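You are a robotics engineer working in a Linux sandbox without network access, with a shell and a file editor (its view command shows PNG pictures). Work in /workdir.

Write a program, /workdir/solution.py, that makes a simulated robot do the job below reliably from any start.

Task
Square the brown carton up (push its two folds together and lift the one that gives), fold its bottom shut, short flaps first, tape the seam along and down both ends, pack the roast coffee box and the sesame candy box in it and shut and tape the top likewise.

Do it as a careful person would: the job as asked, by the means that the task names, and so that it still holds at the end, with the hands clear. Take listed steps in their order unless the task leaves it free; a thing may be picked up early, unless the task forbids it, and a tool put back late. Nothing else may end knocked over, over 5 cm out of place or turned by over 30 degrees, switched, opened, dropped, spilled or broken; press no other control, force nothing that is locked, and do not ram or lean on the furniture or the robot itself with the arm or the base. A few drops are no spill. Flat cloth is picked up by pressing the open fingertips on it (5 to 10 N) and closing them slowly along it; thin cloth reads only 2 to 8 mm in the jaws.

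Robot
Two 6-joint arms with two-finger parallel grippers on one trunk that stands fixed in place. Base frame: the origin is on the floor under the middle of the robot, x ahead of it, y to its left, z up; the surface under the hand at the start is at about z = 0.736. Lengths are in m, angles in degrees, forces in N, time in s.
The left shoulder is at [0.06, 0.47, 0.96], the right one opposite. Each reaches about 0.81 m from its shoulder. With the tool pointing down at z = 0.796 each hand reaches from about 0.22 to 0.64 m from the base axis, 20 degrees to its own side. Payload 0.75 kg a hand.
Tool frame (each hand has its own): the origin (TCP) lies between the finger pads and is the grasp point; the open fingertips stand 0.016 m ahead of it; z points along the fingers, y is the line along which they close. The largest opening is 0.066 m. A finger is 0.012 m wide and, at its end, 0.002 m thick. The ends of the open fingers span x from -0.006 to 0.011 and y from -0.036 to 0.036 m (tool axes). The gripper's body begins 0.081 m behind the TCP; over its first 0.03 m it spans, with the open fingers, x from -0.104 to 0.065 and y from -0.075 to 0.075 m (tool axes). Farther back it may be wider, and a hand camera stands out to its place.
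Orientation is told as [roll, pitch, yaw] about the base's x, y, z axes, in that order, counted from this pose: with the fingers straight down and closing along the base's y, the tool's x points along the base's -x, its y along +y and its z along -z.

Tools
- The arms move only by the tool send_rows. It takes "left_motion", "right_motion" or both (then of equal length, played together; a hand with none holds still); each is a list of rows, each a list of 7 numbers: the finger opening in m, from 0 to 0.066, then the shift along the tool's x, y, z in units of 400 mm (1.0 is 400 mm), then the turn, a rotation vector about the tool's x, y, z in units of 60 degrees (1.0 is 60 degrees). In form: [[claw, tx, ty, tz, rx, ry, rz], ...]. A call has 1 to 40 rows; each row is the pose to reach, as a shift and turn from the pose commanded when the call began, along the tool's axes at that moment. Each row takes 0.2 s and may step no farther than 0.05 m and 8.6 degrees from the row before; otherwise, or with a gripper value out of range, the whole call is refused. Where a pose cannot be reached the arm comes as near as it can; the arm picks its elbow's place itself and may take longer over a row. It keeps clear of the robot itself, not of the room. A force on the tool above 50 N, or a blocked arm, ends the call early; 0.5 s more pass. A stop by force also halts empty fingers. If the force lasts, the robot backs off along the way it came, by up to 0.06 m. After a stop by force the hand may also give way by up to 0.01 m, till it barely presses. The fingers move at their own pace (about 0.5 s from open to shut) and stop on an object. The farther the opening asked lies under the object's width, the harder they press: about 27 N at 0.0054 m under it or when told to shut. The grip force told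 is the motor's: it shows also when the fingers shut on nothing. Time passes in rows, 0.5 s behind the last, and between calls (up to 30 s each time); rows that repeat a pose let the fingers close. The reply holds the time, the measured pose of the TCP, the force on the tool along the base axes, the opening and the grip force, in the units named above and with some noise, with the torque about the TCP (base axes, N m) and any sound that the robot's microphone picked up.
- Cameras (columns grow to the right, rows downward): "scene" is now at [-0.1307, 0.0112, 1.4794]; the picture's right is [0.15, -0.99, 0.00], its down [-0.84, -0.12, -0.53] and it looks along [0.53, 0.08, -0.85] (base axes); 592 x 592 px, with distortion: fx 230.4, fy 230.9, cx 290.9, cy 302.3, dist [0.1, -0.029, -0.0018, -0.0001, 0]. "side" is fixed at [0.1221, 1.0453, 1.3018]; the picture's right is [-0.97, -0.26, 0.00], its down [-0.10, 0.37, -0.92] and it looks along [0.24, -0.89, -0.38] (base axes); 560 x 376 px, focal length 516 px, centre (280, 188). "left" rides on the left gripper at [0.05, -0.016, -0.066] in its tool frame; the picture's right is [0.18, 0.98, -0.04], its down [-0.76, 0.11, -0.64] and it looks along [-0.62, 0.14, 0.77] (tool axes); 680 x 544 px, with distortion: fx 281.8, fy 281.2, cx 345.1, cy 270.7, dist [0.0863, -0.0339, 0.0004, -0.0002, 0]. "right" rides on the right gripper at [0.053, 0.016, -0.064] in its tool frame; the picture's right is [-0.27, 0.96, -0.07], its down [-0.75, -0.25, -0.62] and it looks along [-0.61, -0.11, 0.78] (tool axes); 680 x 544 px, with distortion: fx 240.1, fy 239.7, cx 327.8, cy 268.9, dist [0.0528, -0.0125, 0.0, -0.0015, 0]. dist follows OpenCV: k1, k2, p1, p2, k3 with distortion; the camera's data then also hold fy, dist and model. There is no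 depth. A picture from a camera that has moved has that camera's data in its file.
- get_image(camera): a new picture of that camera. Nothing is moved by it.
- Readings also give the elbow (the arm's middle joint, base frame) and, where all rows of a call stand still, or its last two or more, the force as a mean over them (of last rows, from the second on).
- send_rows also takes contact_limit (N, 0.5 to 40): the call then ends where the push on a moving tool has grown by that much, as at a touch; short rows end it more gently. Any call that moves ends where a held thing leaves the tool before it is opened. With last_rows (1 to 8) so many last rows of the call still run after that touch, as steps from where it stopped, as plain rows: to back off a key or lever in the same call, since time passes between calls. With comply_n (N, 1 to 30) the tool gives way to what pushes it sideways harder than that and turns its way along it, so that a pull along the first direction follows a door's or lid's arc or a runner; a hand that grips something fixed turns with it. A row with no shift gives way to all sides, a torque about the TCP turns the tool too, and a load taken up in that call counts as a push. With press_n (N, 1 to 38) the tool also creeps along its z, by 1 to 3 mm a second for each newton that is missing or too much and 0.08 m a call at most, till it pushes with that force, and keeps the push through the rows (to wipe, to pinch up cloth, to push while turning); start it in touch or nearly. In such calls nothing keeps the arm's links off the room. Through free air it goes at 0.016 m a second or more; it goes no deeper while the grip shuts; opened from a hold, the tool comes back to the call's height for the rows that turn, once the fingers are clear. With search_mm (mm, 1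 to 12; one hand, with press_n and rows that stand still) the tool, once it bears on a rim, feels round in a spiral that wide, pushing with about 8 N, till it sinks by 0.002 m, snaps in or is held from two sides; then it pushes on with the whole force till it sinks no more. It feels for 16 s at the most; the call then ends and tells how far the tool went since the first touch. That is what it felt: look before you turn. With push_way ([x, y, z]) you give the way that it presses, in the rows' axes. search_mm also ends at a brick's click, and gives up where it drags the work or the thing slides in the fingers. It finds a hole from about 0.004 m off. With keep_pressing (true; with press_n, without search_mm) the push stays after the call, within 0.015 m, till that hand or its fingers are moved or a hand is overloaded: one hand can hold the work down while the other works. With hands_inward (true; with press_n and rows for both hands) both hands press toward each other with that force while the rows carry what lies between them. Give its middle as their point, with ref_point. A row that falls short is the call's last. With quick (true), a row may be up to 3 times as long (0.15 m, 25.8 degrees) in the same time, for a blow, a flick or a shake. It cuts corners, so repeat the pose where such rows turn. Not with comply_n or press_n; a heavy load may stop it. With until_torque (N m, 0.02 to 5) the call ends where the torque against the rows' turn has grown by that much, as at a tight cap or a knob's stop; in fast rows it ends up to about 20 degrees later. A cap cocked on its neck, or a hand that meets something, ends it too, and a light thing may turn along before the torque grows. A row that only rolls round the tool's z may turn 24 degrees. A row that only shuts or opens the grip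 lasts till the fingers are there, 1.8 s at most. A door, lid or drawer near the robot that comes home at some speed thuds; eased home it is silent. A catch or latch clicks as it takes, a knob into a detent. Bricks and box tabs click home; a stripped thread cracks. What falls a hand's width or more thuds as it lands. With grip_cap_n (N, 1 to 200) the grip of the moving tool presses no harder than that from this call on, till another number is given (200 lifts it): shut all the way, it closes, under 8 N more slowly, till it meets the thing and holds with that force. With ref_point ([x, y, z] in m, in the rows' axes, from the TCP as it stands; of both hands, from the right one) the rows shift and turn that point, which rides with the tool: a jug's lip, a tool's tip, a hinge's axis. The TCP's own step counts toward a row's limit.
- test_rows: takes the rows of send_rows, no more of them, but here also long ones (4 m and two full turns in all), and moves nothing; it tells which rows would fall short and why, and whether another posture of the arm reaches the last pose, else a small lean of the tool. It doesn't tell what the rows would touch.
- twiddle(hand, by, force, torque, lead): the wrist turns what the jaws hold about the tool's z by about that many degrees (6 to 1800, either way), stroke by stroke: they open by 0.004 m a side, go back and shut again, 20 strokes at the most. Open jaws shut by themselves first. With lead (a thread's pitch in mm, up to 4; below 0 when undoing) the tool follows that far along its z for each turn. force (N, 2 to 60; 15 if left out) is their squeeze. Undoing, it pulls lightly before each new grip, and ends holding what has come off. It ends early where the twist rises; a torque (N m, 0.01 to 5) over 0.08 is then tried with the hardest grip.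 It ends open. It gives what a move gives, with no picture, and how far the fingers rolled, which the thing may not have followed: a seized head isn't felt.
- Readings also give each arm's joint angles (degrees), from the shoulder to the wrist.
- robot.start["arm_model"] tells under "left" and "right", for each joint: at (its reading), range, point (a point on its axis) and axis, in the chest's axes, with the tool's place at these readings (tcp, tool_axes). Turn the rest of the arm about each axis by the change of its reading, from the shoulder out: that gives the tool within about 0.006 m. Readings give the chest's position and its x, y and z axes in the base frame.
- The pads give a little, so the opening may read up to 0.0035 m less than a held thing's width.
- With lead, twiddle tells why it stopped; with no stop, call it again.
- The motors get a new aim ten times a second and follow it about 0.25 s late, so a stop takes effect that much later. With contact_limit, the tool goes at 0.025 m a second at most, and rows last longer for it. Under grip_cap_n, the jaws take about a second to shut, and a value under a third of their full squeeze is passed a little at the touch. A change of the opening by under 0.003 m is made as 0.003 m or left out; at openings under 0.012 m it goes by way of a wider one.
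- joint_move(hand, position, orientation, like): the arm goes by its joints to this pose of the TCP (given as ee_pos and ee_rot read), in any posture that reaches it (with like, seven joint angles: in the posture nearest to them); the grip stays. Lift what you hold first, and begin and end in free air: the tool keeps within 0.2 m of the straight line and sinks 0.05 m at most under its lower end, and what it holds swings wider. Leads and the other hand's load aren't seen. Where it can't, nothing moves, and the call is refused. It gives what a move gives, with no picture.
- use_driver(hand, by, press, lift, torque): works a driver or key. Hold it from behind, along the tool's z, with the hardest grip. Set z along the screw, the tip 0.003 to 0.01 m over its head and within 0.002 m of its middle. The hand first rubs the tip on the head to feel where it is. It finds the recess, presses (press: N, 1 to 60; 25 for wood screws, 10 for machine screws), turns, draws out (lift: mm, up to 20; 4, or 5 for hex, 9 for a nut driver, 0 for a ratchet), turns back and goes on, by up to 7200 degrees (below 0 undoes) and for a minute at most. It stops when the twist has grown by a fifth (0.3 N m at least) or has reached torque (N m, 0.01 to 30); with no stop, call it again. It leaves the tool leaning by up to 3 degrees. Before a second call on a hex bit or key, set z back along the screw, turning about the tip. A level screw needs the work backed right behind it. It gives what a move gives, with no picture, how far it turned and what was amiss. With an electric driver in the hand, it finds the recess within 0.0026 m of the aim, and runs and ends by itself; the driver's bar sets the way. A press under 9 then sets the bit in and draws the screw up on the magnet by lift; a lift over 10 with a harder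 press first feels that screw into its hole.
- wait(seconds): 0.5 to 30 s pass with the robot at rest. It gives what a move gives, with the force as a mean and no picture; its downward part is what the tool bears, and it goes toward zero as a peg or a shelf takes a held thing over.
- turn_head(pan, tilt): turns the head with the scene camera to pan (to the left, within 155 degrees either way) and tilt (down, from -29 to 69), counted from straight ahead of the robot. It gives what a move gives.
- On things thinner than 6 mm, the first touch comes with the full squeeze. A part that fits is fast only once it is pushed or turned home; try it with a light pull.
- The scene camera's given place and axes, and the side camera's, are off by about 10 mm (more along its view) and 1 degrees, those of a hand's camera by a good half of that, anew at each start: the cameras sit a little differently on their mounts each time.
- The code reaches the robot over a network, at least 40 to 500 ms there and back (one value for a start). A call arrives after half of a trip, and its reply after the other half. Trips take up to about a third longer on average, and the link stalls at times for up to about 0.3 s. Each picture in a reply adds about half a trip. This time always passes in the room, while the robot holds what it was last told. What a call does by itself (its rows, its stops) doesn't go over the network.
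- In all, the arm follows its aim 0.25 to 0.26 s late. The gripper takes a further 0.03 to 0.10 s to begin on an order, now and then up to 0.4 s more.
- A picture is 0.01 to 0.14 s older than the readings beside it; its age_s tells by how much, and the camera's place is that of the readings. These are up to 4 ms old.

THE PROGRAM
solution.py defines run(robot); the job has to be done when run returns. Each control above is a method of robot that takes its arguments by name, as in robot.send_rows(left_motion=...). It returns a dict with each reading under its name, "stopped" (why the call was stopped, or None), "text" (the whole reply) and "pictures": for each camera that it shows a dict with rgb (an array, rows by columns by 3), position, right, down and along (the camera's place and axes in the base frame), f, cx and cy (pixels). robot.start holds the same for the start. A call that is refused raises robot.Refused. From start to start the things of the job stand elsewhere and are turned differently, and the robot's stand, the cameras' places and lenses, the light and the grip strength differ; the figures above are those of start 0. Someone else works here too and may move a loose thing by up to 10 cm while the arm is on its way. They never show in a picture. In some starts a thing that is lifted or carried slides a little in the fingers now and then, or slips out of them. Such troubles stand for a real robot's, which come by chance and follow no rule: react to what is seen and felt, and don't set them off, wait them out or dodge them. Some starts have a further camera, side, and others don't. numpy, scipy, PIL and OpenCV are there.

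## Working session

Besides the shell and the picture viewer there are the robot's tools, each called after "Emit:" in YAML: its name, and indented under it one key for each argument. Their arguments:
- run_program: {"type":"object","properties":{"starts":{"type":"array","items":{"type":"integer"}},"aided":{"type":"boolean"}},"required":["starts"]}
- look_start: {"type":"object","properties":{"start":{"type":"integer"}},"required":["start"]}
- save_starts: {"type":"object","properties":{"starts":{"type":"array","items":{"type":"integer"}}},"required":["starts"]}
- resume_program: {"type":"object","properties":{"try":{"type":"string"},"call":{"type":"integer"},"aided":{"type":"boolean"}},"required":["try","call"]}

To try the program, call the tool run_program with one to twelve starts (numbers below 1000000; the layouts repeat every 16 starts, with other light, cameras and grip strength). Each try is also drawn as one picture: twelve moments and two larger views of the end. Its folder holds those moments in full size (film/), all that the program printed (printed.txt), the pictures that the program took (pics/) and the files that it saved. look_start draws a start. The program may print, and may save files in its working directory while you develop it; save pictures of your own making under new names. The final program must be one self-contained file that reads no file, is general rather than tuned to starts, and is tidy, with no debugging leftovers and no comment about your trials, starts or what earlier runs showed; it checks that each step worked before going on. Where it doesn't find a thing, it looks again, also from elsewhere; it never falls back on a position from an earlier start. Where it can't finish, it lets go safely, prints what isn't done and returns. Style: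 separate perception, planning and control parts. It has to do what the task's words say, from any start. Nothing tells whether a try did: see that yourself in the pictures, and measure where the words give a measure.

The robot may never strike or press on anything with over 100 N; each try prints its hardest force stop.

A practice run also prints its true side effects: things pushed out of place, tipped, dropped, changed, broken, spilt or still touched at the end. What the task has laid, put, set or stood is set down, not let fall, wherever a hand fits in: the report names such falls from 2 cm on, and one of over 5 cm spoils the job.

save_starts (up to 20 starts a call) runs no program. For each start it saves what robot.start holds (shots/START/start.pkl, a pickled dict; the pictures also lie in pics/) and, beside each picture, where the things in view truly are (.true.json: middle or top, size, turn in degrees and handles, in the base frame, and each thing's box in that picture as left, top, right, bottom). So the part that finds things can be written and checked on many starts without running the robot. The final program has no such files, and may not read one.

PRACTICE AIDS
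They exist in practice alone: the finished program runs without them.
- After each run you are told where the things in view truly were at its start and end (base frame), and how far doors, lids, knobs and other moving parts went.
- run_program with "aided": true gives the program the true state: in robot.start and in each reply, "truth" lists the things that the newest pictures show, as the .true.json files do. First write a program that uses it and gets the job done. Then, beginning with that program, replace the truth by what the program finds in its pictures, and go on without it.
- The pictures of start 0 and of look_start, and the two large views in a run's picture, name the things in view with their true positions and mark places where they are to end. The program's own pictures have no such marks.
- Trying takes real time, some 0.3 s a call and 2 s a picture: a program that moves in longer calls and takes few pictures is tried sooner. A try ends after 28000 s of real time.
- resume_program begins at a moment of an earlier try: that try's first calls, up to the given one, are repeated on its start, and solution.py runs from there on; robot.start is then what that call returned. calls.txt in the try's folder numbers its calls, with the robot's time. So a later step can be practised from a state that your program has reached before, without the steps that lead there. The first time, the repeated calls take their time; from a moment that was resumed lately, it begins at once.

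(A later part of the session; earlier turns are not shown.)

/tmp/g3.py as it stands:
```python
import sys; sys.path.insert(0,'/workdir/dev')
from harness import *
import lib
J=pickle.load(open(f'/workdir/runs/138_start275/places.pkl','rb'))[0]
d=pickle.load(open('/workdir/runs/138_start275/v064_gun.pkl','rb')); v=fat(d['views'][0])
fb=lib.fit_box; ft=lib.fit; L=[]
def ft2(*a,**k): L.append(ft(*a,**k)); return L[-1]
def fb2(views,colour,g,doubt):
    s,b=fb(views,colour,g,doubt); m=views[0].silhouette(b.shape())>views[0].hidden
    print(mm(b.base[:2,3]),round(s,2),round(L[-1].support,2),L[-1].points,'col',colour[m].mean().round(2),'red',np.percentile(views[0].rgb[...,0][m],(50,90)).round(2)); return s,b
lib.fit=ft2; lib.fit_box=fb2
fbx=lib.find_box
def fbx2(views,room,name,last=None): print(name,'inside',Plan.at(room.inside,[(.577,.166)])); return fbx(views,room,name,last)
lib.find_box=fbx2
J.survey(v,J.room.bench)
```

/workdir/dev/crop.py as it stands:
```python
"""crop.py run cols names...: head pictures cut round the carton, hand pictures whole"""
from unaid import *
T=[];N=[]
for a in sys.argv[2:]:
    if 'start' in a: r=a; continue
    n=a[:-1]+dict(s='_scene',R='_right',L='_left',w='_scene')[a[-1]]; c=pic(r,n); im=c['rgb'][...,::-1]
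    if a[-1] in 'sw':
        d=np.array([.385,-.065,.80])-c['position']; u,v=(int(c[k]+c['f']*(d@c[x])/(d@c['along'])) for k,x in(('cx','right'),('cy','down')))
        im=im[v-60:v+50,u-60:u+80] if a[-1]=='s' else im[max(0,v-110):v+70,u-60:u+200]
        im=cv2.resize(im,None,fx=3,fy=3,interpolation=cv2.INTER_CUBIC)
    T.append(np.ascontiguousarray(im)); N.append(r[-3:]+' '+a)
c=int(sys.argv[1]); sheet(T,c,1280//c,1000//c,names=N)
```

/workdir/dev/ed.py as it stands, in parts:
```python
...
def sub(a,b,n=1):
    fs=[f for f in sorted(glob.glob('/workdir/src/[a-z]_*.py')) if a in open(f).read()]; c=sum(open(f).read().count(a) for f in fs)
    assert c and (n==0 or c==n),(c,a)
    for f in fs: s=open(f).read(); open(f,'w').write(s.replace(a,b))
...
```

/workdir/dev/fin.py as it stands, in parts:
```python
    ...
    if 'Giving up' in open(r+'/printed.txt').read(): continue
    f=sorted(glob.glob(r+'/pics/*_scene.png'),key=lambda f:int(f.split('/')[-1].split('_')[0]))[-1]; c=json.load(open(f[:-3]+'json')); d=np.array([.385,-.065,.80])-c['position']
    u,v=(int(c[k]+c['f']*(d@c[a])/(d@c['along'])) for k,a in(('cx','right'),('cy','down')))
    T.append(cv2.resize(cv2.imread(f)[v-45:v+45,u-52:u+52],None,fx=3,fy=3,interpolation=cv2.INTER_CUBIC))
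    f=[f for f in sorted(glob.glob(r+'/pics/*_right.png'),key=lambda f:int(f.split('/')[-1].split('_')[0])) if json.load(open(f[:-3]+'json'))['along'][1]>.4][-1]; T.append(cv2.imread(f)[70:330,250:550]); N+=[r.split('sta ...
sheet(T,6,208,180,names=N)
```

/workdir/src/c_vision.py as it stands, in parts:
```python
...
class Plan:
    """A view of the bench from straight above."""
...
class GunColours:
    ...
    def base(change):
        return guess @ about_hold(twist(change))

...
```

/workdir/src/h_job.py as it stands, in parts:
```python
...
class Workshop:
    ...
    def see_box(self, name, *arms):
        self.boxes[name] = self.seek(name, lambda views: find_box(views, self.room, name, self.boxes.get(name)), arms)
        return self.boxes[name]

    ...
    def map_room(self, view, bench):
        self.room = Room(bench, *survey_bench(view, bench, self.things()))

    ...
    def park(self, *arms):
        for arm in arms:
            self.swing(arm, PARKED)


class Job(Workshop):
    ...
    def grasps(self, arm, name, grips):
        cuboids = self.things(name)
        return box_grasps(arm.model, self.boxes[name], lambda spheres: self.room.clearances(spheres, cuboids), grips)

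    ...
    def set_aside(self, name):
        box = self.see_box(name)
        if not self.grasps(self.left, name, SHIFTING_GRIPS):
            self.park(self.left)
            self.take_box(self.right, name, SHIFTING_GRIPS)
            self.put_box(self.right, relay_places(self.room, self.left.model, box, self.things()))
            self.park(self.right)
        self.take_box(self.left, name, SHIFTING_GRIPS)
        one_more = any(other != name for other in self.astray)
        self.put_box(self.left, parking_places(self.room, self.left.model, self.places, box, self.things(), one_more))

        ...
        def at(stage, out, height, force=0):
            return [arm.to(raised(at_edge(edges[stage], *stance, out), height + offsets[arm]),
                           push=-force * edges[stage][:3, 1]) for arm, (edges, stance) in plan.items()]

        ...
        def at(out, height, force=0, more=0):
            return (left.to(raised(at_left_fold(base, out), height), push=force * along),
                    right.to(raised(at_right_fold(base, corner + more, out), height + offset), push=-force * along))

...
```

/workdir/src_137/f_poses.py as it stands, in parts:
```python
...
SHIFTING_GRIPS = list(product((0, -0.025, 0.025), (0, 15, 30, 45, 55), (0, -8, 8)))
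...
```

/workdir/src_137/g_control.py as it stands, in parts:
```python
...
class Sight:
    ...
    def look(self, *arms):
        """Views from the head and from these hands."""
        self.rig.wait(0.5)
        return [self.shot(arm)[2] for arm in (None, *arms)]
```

```bash
cd /workdir/dev; python3 - <<'EOF'
from ed import *
sub('''        box = self.see_box(name)
        if not self.grasps(self.left, name, SHIFTING_GRIPS):
''','''        box = self.see_box(name)
        mapped_as_foreign = Plan.at(self.room.clear, box.base[:3, 3]).item() < 0
        if mapped_as_foreign:
            self.park(self.left)
            self.map_room(self.sight.look()[0], self.room.bench)
        if not self.grasps(self.left, name, SHIFTING_GRIPS):
''')
EOF
python3 /tmp/g3.py | awk '!s[$0]++'; grep -n "def see_packed" -B2 -A50 ../src/h_job.py | cut -d- -f2-; for r in 276 278; do ls ../runs/137_start$r/pics | grep png | sed 's/_scene.png/s/;s/_right.png/R/;s/_left.png/L/' | sort -n | awk '$1+0>420' | tr '\n' ' '; echo; echo; done
```

```text
sesame candy box inside [-0.041]
[579 166] 0.93 0.93 39 col 0.86 red [1.18 1.47]
[573 167] 0.85 0.85 35 col 0.86 red [1.23 1.48]
roast coffee box inside [0.277]
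[400 186] 0.92 0.93 37 col 0.69 red [0.86 1.42]
[399 189] 0.7 0.7 32 col 0.67 red [0.86 1.41]
sesame candy box inside [0.277]
[582 167] 0.94 0.94 34 col 0.85 red [1.2  1.48]
[569 167] 0.94 0.94 33 col 0.86 red [1.2  1.48]
[400 186] 0.86 0.86 37 col 0.69 red [0.86 1.42]
[400 189] 0.74 0.74 35 col 0.67 red [0.86 1.41]
[400 186] 0.88 0.88 38 col 0.68 red [0.86 1.41]
        require(self.see_packed(name), f"the {name} is not in the carton")

914:    def see_packed(self, name):
        """Looks for a box in the carton from the left hand, from more than one side because the boxes are glossy."""
        middle = self.see_carton(self.carton, OPEN_SPREAD).middle
        eyes = apply(middle, [(0.05, 0.04, 0.28), (0, 0.11, 0.28), (-0.05, 0.05, 0.28)])
        for view in self.peer(self.left, eyes, middle[:3, 3], -middle[:3, 1]):
            along = find_packed(view, self.carton, name)
            if along is not None:
                self.packed[name] = along
                return True
        return False

    # Keeping order

    def tidy_up(self):
        """Takes the hands away, and slides the gun back by as much as it has been shifted in the course of the job."""
        if self.gun_home is None:
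            self.gun_home = self.gun
        self.gun_home, self.gun_way_back = self.gun_home @ self.gun_way_back, np.eye(4)
        self.park(self.left, self.right)
        self.restore_gun()

    def clear_hand(self, arm):
        """Sets down what the hand still holds, or else draws it back from what it touches."""
        arm.ease()
        self.rig.move(arm.to(arm.pose, push=0), hold=5 if arm.cargo.weight else 0)
        if arm.holds and arm.cargo.weight:
            self.rig.move(arm.to(raised(arm.aim, 0.03)), speed=0.05)
            if self.held_box is None:
                return self.return_gun()
            box = self.held_box[0]
            places = parking_places(self.room, self.left.model, self.places, box, self.things())
            return self.put_box(arm, [box.base, *places])
        if arm.cargo.weight:
            self.held_box, self.gun_grip, arm.cargo = None, None, arm.NOTHING
        if arm.holds:
            self.rig.move(arm.to(grip=min(OPEN, arm.gap + 0.025)), hold=2)
        self.rig.move(arm.to(backed(arm.aim, 0.07)), speed=0.06, grip_cap_n=FULL_SQUEEZE)

    def let_go(self, *arms):
        for arm in arms:
            for _ in range(TRIES):
                with suppress(Failure):
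                    self.clear_hand(arm)
                if not arm.cargo.weight:
                    break
        for arm in arms:
            with suppress(Failure):
                self.park(arm)

    def attempt(self, step, *arguments):
        """Does a step; where it fails, the hands let go and begin it anew. Flaps that wait for their tape stay held."""
422s 423R 467s 471s 473s 475s 478R 480s 481R 484s 489s 493s 502s 506s 507L 508R 519s 521s 525s 528s 529L 541s 554s 557L 559s 562s 563L 579s 592s 595L 598L 601L 609s 612L 615L 619s 620L 621R 629s 632s 633R 667s 668L 686s 708s 710s 713s 714R 721s 724s 725R 768s 772s 774s 776s 779R 781s 782R 787s 

429s 431s 434s 435R 442s 445s 446R 493s 495s 497s 505s 510s 513s 514R 521s 524s 525R 569s 571s 573s 576R 578s 579R 582s 587s 591s 600s 604s 605L 606R 617s 619s 622s 623L 635s 648s 651L 653s 656s 657L 669s 682s 685L 689s 690L 691R 699s 702s 703R 737s 738L 756s 778s 780s 783s 784R 791s 794s 795R 841s 843s 845s 848R 850s 851R 856s 859s 860R 872s 
```

```bash
cd /workdir/dev; grep -n "    def pack" -A36 ../src/h_job.py | cut -d- -f2-; python3 crop.py 3 137_start276 595L 598L 601L 612L 615L 592s 137_start278 497s 573s 442s
```

```text
899:    def pack(self, name):
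        """Sets a box in the carton, at its near end or else beside what is in it."""
        if name not in self.boxes and self.see_packed(name):
            return
        self.see_box(name)
        if not self.grasps(self.left, name, PACKING_GRIPS):
            self.set_aside(name)
        self.take_box(self.left, name, PACKING_GRIPS)
        along = -0.06
        for taken in self.packed.values():
            along = np.copysign(np.clip(0.083 - abs(taken), 0.016, 0.06), -taken)
        places = np.clip(along + np.sign(along) * np.array([0, -0.01, 0.015, 0.03]), -0.068, 0.068)
        require(any(map(self.lower_box, places)), f"the {name} does not go in")
        require(self.see_packed(name), f"the {name} is not in the carton")

    def see_packed(self, name):
        """Looks for a box in the carton from the left hand, from more than one side because the boxes are glossy."""
        middle = self.see_carton(self.carton, OPEN_SPREAD).middle
        eyes = apply(middle, [(0.05, 0.04, 0.28), (0, 0.11, 0.28), (-0.05, 0.05, 0.28)])
        for view in self.peer(self.left, eyes, middle[:3, 3], -middle[:3, 1]):
            along = find_packed(view, self.carton, name)
            if along is not None:
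                self.packed[name] = along
                return True
        return False

    # Keeping order

    def tidy_up(self):
        """Takes the hands away, and slides the gun back by as much as it has been shifted in the course of the job."""
        if self.gun_home is None:
            self.gun_home = self.gun
        self.gun_home, self.gun_way_back = self.gun_home @ self.gun_way_back, np.eye(4)
        self.park(self.left, self.right)
        self.restore_gun()

    def clear_hand(self, arm):
```

View /tmp/m.png

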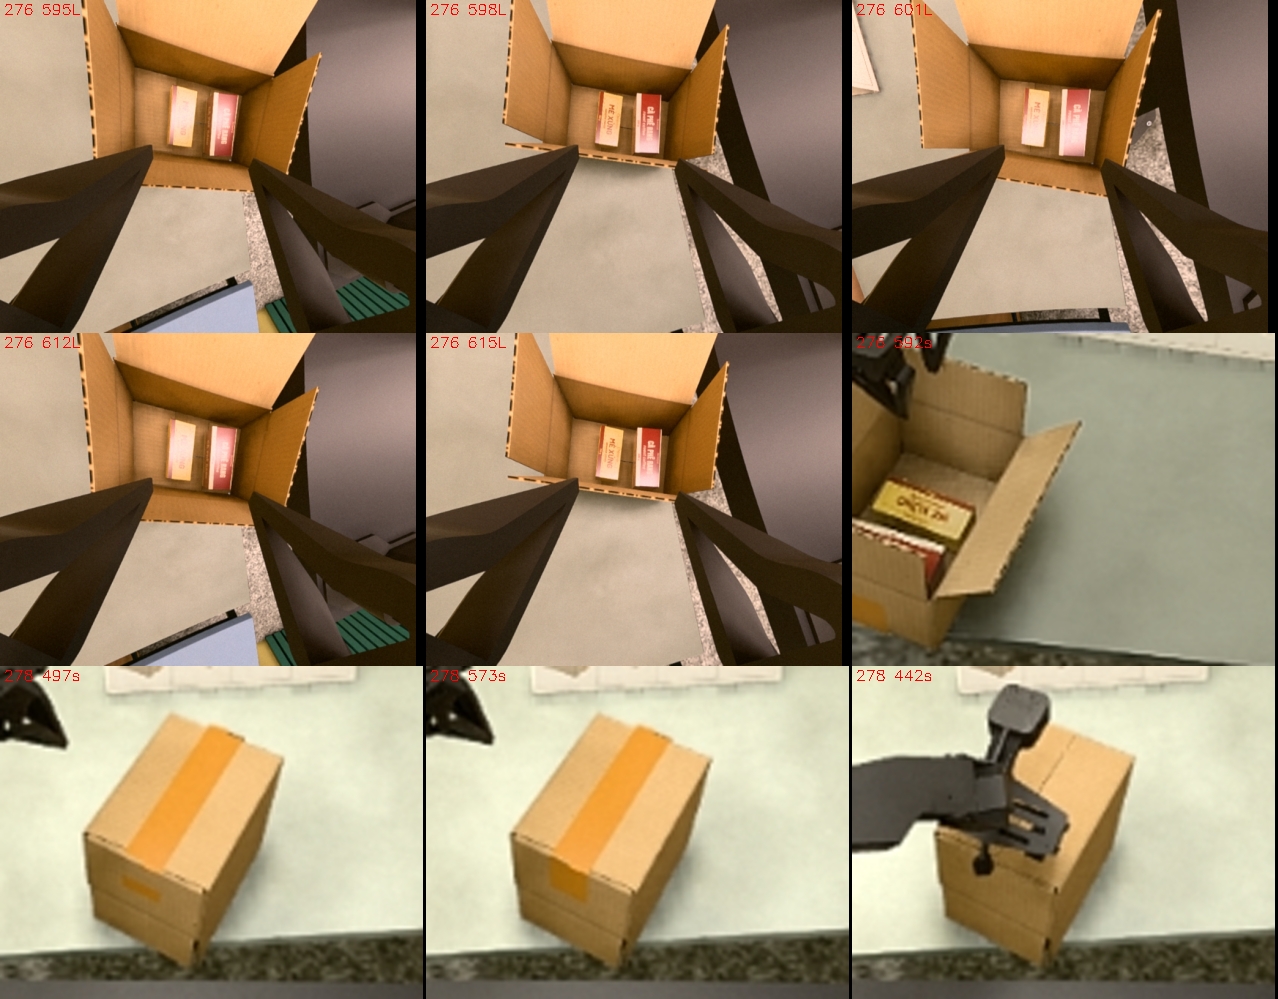

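```bash
cd /workdir; ls; ls src; wc -l src/*.py; diff -r src src_137 | head -200
```

```text
__pycache__
dev
pics
runs
shots
solution.py
src
src_074
src_080
src_082
src_085
src_094
src_102
src_110
src_111
src_114
src_119
src_121
src_123
src_124
src_129
src_137
start0
view
a_geometry.py
b_shapes.py
c_vision.py
d_calibration.py
e_planning.py
f_poses.py
g_control.py
h_job.py
   232 src/a_geometry.py
   181 src/b_shapes.py
   492 src/c_vision.py
    55 src/d_calibration.py
   201 src/e_planning.py
   407 src/f_poses.py
   292 src/g_control.py
  1008 src/h_job.py
  2868 total
diff -r src/c_vision.py src_137/c_vision.py
413,414c413
<     vivid = view.warm & (view.warmth > 0.5) & (view.rgb[..., 0] > 0.38)
<     return np.clip((-excess if "candy" in name else excess) / 0.2, 0, 1) * vivid
---
>     return np.clip((-excess if "candy" in name else excess) / 0.2, 0, 1) * (view.warm & (view.warmth > 0.5))
436c435
<     untried = Plan.NEAR & ((room.inside > -0.07) | (Plan.GRID[0] < 0.35))
---
>     untried = Plan.NEAR & ((room.inside > 0) | (Plan.GRID[0] < 0.35))
diff -r src/h_job.py src_137/h_job.py
113c113
<                 self.map_room(view, bench)
---
>         self.map_room(view, bench)
292,295d291
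<         mapped_as_foreign = Plan.at(self.room.clear, box.base[:3, 3]).item() < 0
<         if mapped_as_foreign:
<             self.park(self.left)
<             self.map_room(self.sight.look()[0], self.room.bench)
```

```bash
cd /workdir; grep -n "def see_packed\|def find_packed\|see_packed\|find_packed" src/*.py; cat dev/inside.py
```

```text
src/c_vision.py:453:def find_packed(view, carton, name):
src/h_job.py:901:        if name not in self.boxes and self.see_packed(name):
src/h_job.py:912:        require(self.see_packed(name), f"the {name} is not in the carton")
src/h_job.py:914:    def see_packed(self, name):
src/h_job.py:919:            along = find_packed(view, self.carton, name)
from harness import *
import glob
T=[];N=[]
for r in sys.argv[1:]:
  F=sorted(glob.glob(f'/workdir/runs/{r}/in*.pkl'))
  for f in F[-1:]:
    s,c=pickle.load(open(f,'rb')); v=fat(s)
    m=v.silhouette([apply(c.middle, cuboid((-0.1, -0.06, -0.02), (0.1, 0.06, 0)))])
    im=(v.rgb[...,::-1]*170).clip(0,255).astype(np.uint8).copy()
    cv2.drawContours(im,cv2.findContours(m,0,1)[0],-1,(255,0,0)); x,y,w,h=cv2.boundingRect(m)
    b=cv2.GaussianBlur(v.rgb,(0,0),1.5)+0.02
    e=b@np.array([1,-2,1]); e-=np.median(e[m>0])
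    g=np.log(b[...,1]/b[...,0]); 
    cr=lambda a:a[max(0,y-20):y+h+20,max(0,x-20):x+w+20]
    T+=[cr(im),cr(cv2.applyColorMap((128-e*500).clip(0,255).astype(np.uint8),2)),cr(cv2.applyColorMap(((g+0.4)*500+128).clip(0,255).astype(np.uint8),2))]; N+=[f[14:],'','']
sheet(T,6,240,200,names=N)
```

```bash
cd /workdir; sed -n 400,492p src/c_vision.py; sed -n 860,935p src/h_job.py; cat dev/unaid.py; cat dev/crop.py
```

```text
def taped_share(view, rim, points):
    """Of the points on the carton's middle plane that show, the share that is warmer than the card beside them."""
    rows = [view.project(apply(rim @ shift(y=across), points)) for across in (-0.006, 0.006, -0.052, 0.052)]
    warmth, shown = (np.array([sample(image, row) for row in rows])
                     for image in (view.warmth, view.warm.astype(np.uint8)))
    middle, card = warmth[:2][shown[:2] > 0.9], warmth[2:][shown[2:] > 0.9]
    return np.mean(middle > np.median(card) + 0.17) if len(middle) and len(card) else 0.0


def box_colour(view, name):
    """How strongly each pixel shows the box's own colour: yellow for the candy, red for the coffee."""
    excess = view.tint * (2 * view.hue - 1)
    vivid = view.warm & (view.warmth > 0.5) & (view.rgb[..., 0] > 0.38)
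    return np.clip((-excess if "candy" in name else excess) / 0.2, 0, 1) * vivid


def fit_box(views, colour, guess, doubt):
    """How well the views bear a box out that lies near the guess and shows its colour, and that box."""
    def shape(change):
        return guess.changed(change).shape()

    start = settle(views, shape, np.zeros(10), doubt * np.array([0.01, 0.01, 0, 0, 0, 15, 0, 0, 0, 0]))
    result = fit(views, shape, start, (0.02, 0.02, 0, 0, 0, 10, 0.025, 0.001, 0.0005, 0.0005), 4, settled=True)
    covered = views[0].silhouette(shape(result.values)) > views[0].hidden
    needed = 0.6 if guess.base[0, 3] < WORK_DEPTH else 0.85
    plausible = result.support > needed and result.points >= 18 and colour[covered].sum() > 0.12 * covered.sum()
    return result.support * plausible, guess.changed(result.values)


def find_box(views, room, name, last=None):
    """A box lying on the bench on a long face, or None; it is sought by its colour, and where it was last."""
    size, colour = np.array(BOX_SIZES[name]), box_colour(views[0], name)
    views = [view.creams() for view in views]
    plan = Plan(views[0], room.bench + size[2] / 2)
    layer = colour + 0.25 * views[0].warm - 0.15, framed_rectangle(size[0] + 0.02, size[1] + 0.03, 0.04)
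    untried = Plan.NEAR & ((room.inside > -0.07) | (Plan.GRID[0] < 0.35))
    best, found = 0, None
    for _ in range(3):
        x, y, angle = plan.match([layer], range(0, 180, 15), untried)
        untried &= np.hypot(Plan.GRID[0] - x, Plan.GRID[1] - y) > 0.09
        for doubt in (1, 0.15):
            for order, odds in (([0, 1, 2], 1.0), ([0, 2, 1], 0.8)):
                support, box = fit_box(views, colour, Box(name, placed((x, y, room.bench, angle)), size[order]), doubt)
                if support * odds > best:
                    best, found = support * odds, box
            if best > 0.88:
                return found
    if last and not found:
        best, found = fit_box(views, colour, last, 0)
    return found if best else None


def find_packed(view, carton, name):
    """How far along the carton its inside is yellower, for the candy, or redder, for the coffee, than card; or None."""
    along, across = np.mgrid[-0.105:0.105:0.002, -0.06:0.06:0.002]
    height = np.full(along.shape, 2 * CARD - HALF_SHUT + BOX_SIZES[name][2])
    pixels = view.project(apply(carton.middle, np.dstack([along, across, height])))
    shown = sample(view.hidden, pixels, outside=1.0) < 0.5
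    if shown.sum() < 500:
        return None
    excess = sample(cv2.GaussianBlur(view.rgb, (0, 0), 0.8) @ np.array([1, -2, 1]), pixels)[shown]
    excess -= np.median(excess)
    coloured = excess < -0.13 if "candy" in name else excess > 0.15
    return np.mean(np.percentile(along[shown][coloured], (20, 80))) if coloured.mean() > 0.012 else None


def disc(radius):
    cells = 2 * int(radius / Plan.CELL) + 1
    return cv2.getStructuringElement(cv2.MORPH_ELLIPSE, (cells, cells))


def distance_from(mask):
    """Each place's distance from a part of the plan, negative within it."""
    outside, inside = (cv2.distanceTransform(part.astype(np.uint8), cv2.DIST_L2, 5) for part in (~mask, mask))
    return (outside - inside) * Plan.CELL


def survey_bench(view, bench, things):
    """Two plans: how far each place is inside the bench's edge, and how far from things foreign to the job."""
    plan = Plan(view, bench)
    shade = np.log(cv2.GaussianBlur(view.rgb, (0, 0), 1.2) + 0.02)
    contrast = cv2.morphologyEx(shade, cv2.MORPH_GRADIENT, np.ones((3, 3), np.uint8)).max(axis=2)
    plain = (np.ptp(shade, axis=2) < 0.14) & (shade[..., 1] > -0.55) & (contrast < 0.06) & (view.hidden == 0)
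    bare = plan.of(plain) > 0.5
    known = cv2.dilate(plan.of(view.silhouette(things)), disc(0.025)) > 0.5
    areas = cv2.connectedComponents(cv2.morphologyEx((bare | known).astype(np.uint8), cv2.MORPH_OPEN, disc(0.03)))[1]
    free = areas == np.argmax(np.bincount(areas[known & (areas > 0)], minlength=1))
    top = np.zeros(free.shape, np.uint8)
    cv2.fillConvexPoly(top, cv2.convexHull(cv2.findNonZero((free & ~known).astype(np.uint8))), 1)
    foreign = cv2.erode(top, disc(0.015)) & ~free & (plan.of(view.hidden) < 0.5)
    foreign = cv2.morphologyEx(foreign, cv2.MORPH_OPEN, disc(0.02)) > 0
    return distance_from(top == 0), distance_from(foreign)

        self.push_over_to_left()
        foot = raised(self.carton.middle, -HALF_TUBE)
        for arm, side in hands:
            self.travel(arm, clamping(foot, side, 0, 0.12, 0.035), *way(side), grip=0.05 * (side > 0))
        expected, foot = foot, raised(self.see_carton(self.carton, SHUT_SPREAD).middle, -HALF_TUBE)
        require(close_to(foot, expected, 0.015, 6), "the carton was moved")
        rig.steer(*(arm.to(clamping(foot, side, 0, 0.092, 0.012)) for arm, side in hands), most=2)
        rig.move(*(arm.to(clamping(foot, side, 0, 0.092)) for arm, side in hands), speed=0.04)
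        rig.move(*(arm.to(push=-10 * side * foot[:3, 1]) for arm, side in hands))
        rig.move(*(arm.to(*way(side)[:-1]) for arm, side in hands), speed=0.08)
        rig.move(*(arm.to(way(side)[-1], clamping(goal, side, 180, 0.086), push=-10 * side * goal[:3, 1])
                   for arm, side in hands), speed=0.03)
        rig.move(left.to(push=0), right.to(push=0))
        rig.move(*(arm.to(clamping(goal, side, 180, 0.09, 0.02), clamping(goal, side, 180, 0.15, 0.04))
                   for arm, side in hands), speed=0.06)
        self.see_carton(Carton(goal, lower=90), OPEN_SPREAD)

    def lower_box(self, along):
        """Sets the held box crosswise in the carton and tells whether it went in; else it is taken out again."""
        rig, left, (box, grip) = self.rig, self.left, self.held_box
        entry = np.clip(along, 0, 0.02)

        def tool(along, height):
            return stowed(self.carton, box, along, height) @ grip

        self.travel(left, tool(entry, 0.2), tool(entry, 0.085), tool(along, 0))
        self.see_carton(self.carton, OPEN_SPREAD)
        try:
            for height in (0.18, 0.13, 0.085, 0.065, 0.035, 0.012, 0):
                rig.steer(left.to(tool(entry if height > 0.08 else along, height)), most=2, speed=0.07)
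                if left.lag[2] < -0.016:
                    return False
            self.release_box(left)
            return True
        finally:
            way_out = (tool(entry, up) for up in (0.085, 0.19) if up > height)
            rig.move(left.to(backed(left.aim, 0.035), *way_out), speed=0.08)

    def pack(self, name):
        """Sets a box in the carton, at its near end or else beside what is in it."""
        if name not in self.boxes and self.see_packed(name):
            return
        self.see_box(name)
        if not self.grasps(self.left, name, PACKING_GRIPS):
            self.set_aside(name)
        self.take_box(self.left, name, PACKING_GRIPS)
        along = -0.06
        for taken in self.packed.values():
            along = np.copysign(np.clip(0.083 - abs(taken), 0.016, 0.06), -taken)
        places = np.clip(along + np.sign(along) * np.array([0, -0.01, 0.015, 0.03]), -0.068, 0.068)
        require(any(map(self.lower_box, places)), f"the {name} does not go in")
        require(self.see_packed(name), f"the {name} is not in the carton")

    def see_packed(self, name):
        """Looks for a box in the carton from the left hand, from more than one side because the boxes are glossy."""
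        middle = self.see_carton(self.carton, OPEN_SPREAD).middle
        eyes = apply(middle, [(0.05, 0.04, 0.28), (0, 0.11, 0.28), (-0.05, 0.05, 0.28)])
        for view in self.peer(self.left, eyes, middle[:3, 3], -middle[:3, 1]):
            along = find_packed(view, self.carton, name)
            if along is not None:
                self.packed[name] = along
                return True
        return False

    # Keeping order

    def tidy_up(self):
        """Takes the hands away, and slides the gun back by as much as it has been shifted in the course of the job."""
        if self.gun_home is None:
            self.gun_home = self.gun
        self.gun_home, self.gun_way_back = self.gun_home @ self.gun_way_back, np.eye(4)
        self.park(self.left, self.right)
        self.restore_gun()

    def clear_hand(self, arm):
"""views from the pictures of an unaided run, with the cameras as told"""
from harness import *
def pic(run,name):
    f=f'/workdir/runs/{run}/pics/{name}'; p=json.load(open(f+'.json')); p['rgb']=cv2.imread(f+'.png')[...,::-1]; return p
def view(run,name,white=None):
    p=pic(run,name); v=View(p,told_camera(p),white); v.hide(np.zeros((0,4))); return v
def names(run,cam): return sorted((f.split('/')[-1][:-4] for f in __import__('glob').glob(f'/workdir/runs/{run}/pics/*_{cam}.png')),key=lambda n:int(n.split('_')[0]))
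def white(run,cam): return np.median([view(run,n).white for n in names(run,cam)[1:10]],axis=0)
"""crop.py run cols names...: head pictures cut round the carton, hand pictures whole"""
from unaid import *
T=[];N=[]
for a in sys.argv[2:]:
    if 'start' in a: r=a; continue
    n=a[:-1]+dict(s='_scene',R='_right',L='_left',w='_scene')[a[-1]]; c=pic(r,n); im=c['rgb'][...,::-1]
    if a[-1] in 'sw':
        d=np.array([.385,-.065,.80])-c['position']; u,v=(int(c[k]+c['f']*(d@c[x])/(d@c['along'])) for k,x in(('cx','right'),('cy','down')))
        im=im[v-60:v+50,u-60:u+80] if a[-1]=='s' else im[max(0,v-110):v+70,u-60:u+200]
        im=cv2.resize(im,None,fx=3,fy=3,interpolation=cv2.INTER_CUBIC)
    T.append(np.ascontiguousarray(im)); N.append(r[-3:]+' '+a)
c=int(sys.argv[1]); sheet(T,c,1280//c,1000//c,names=N)
```

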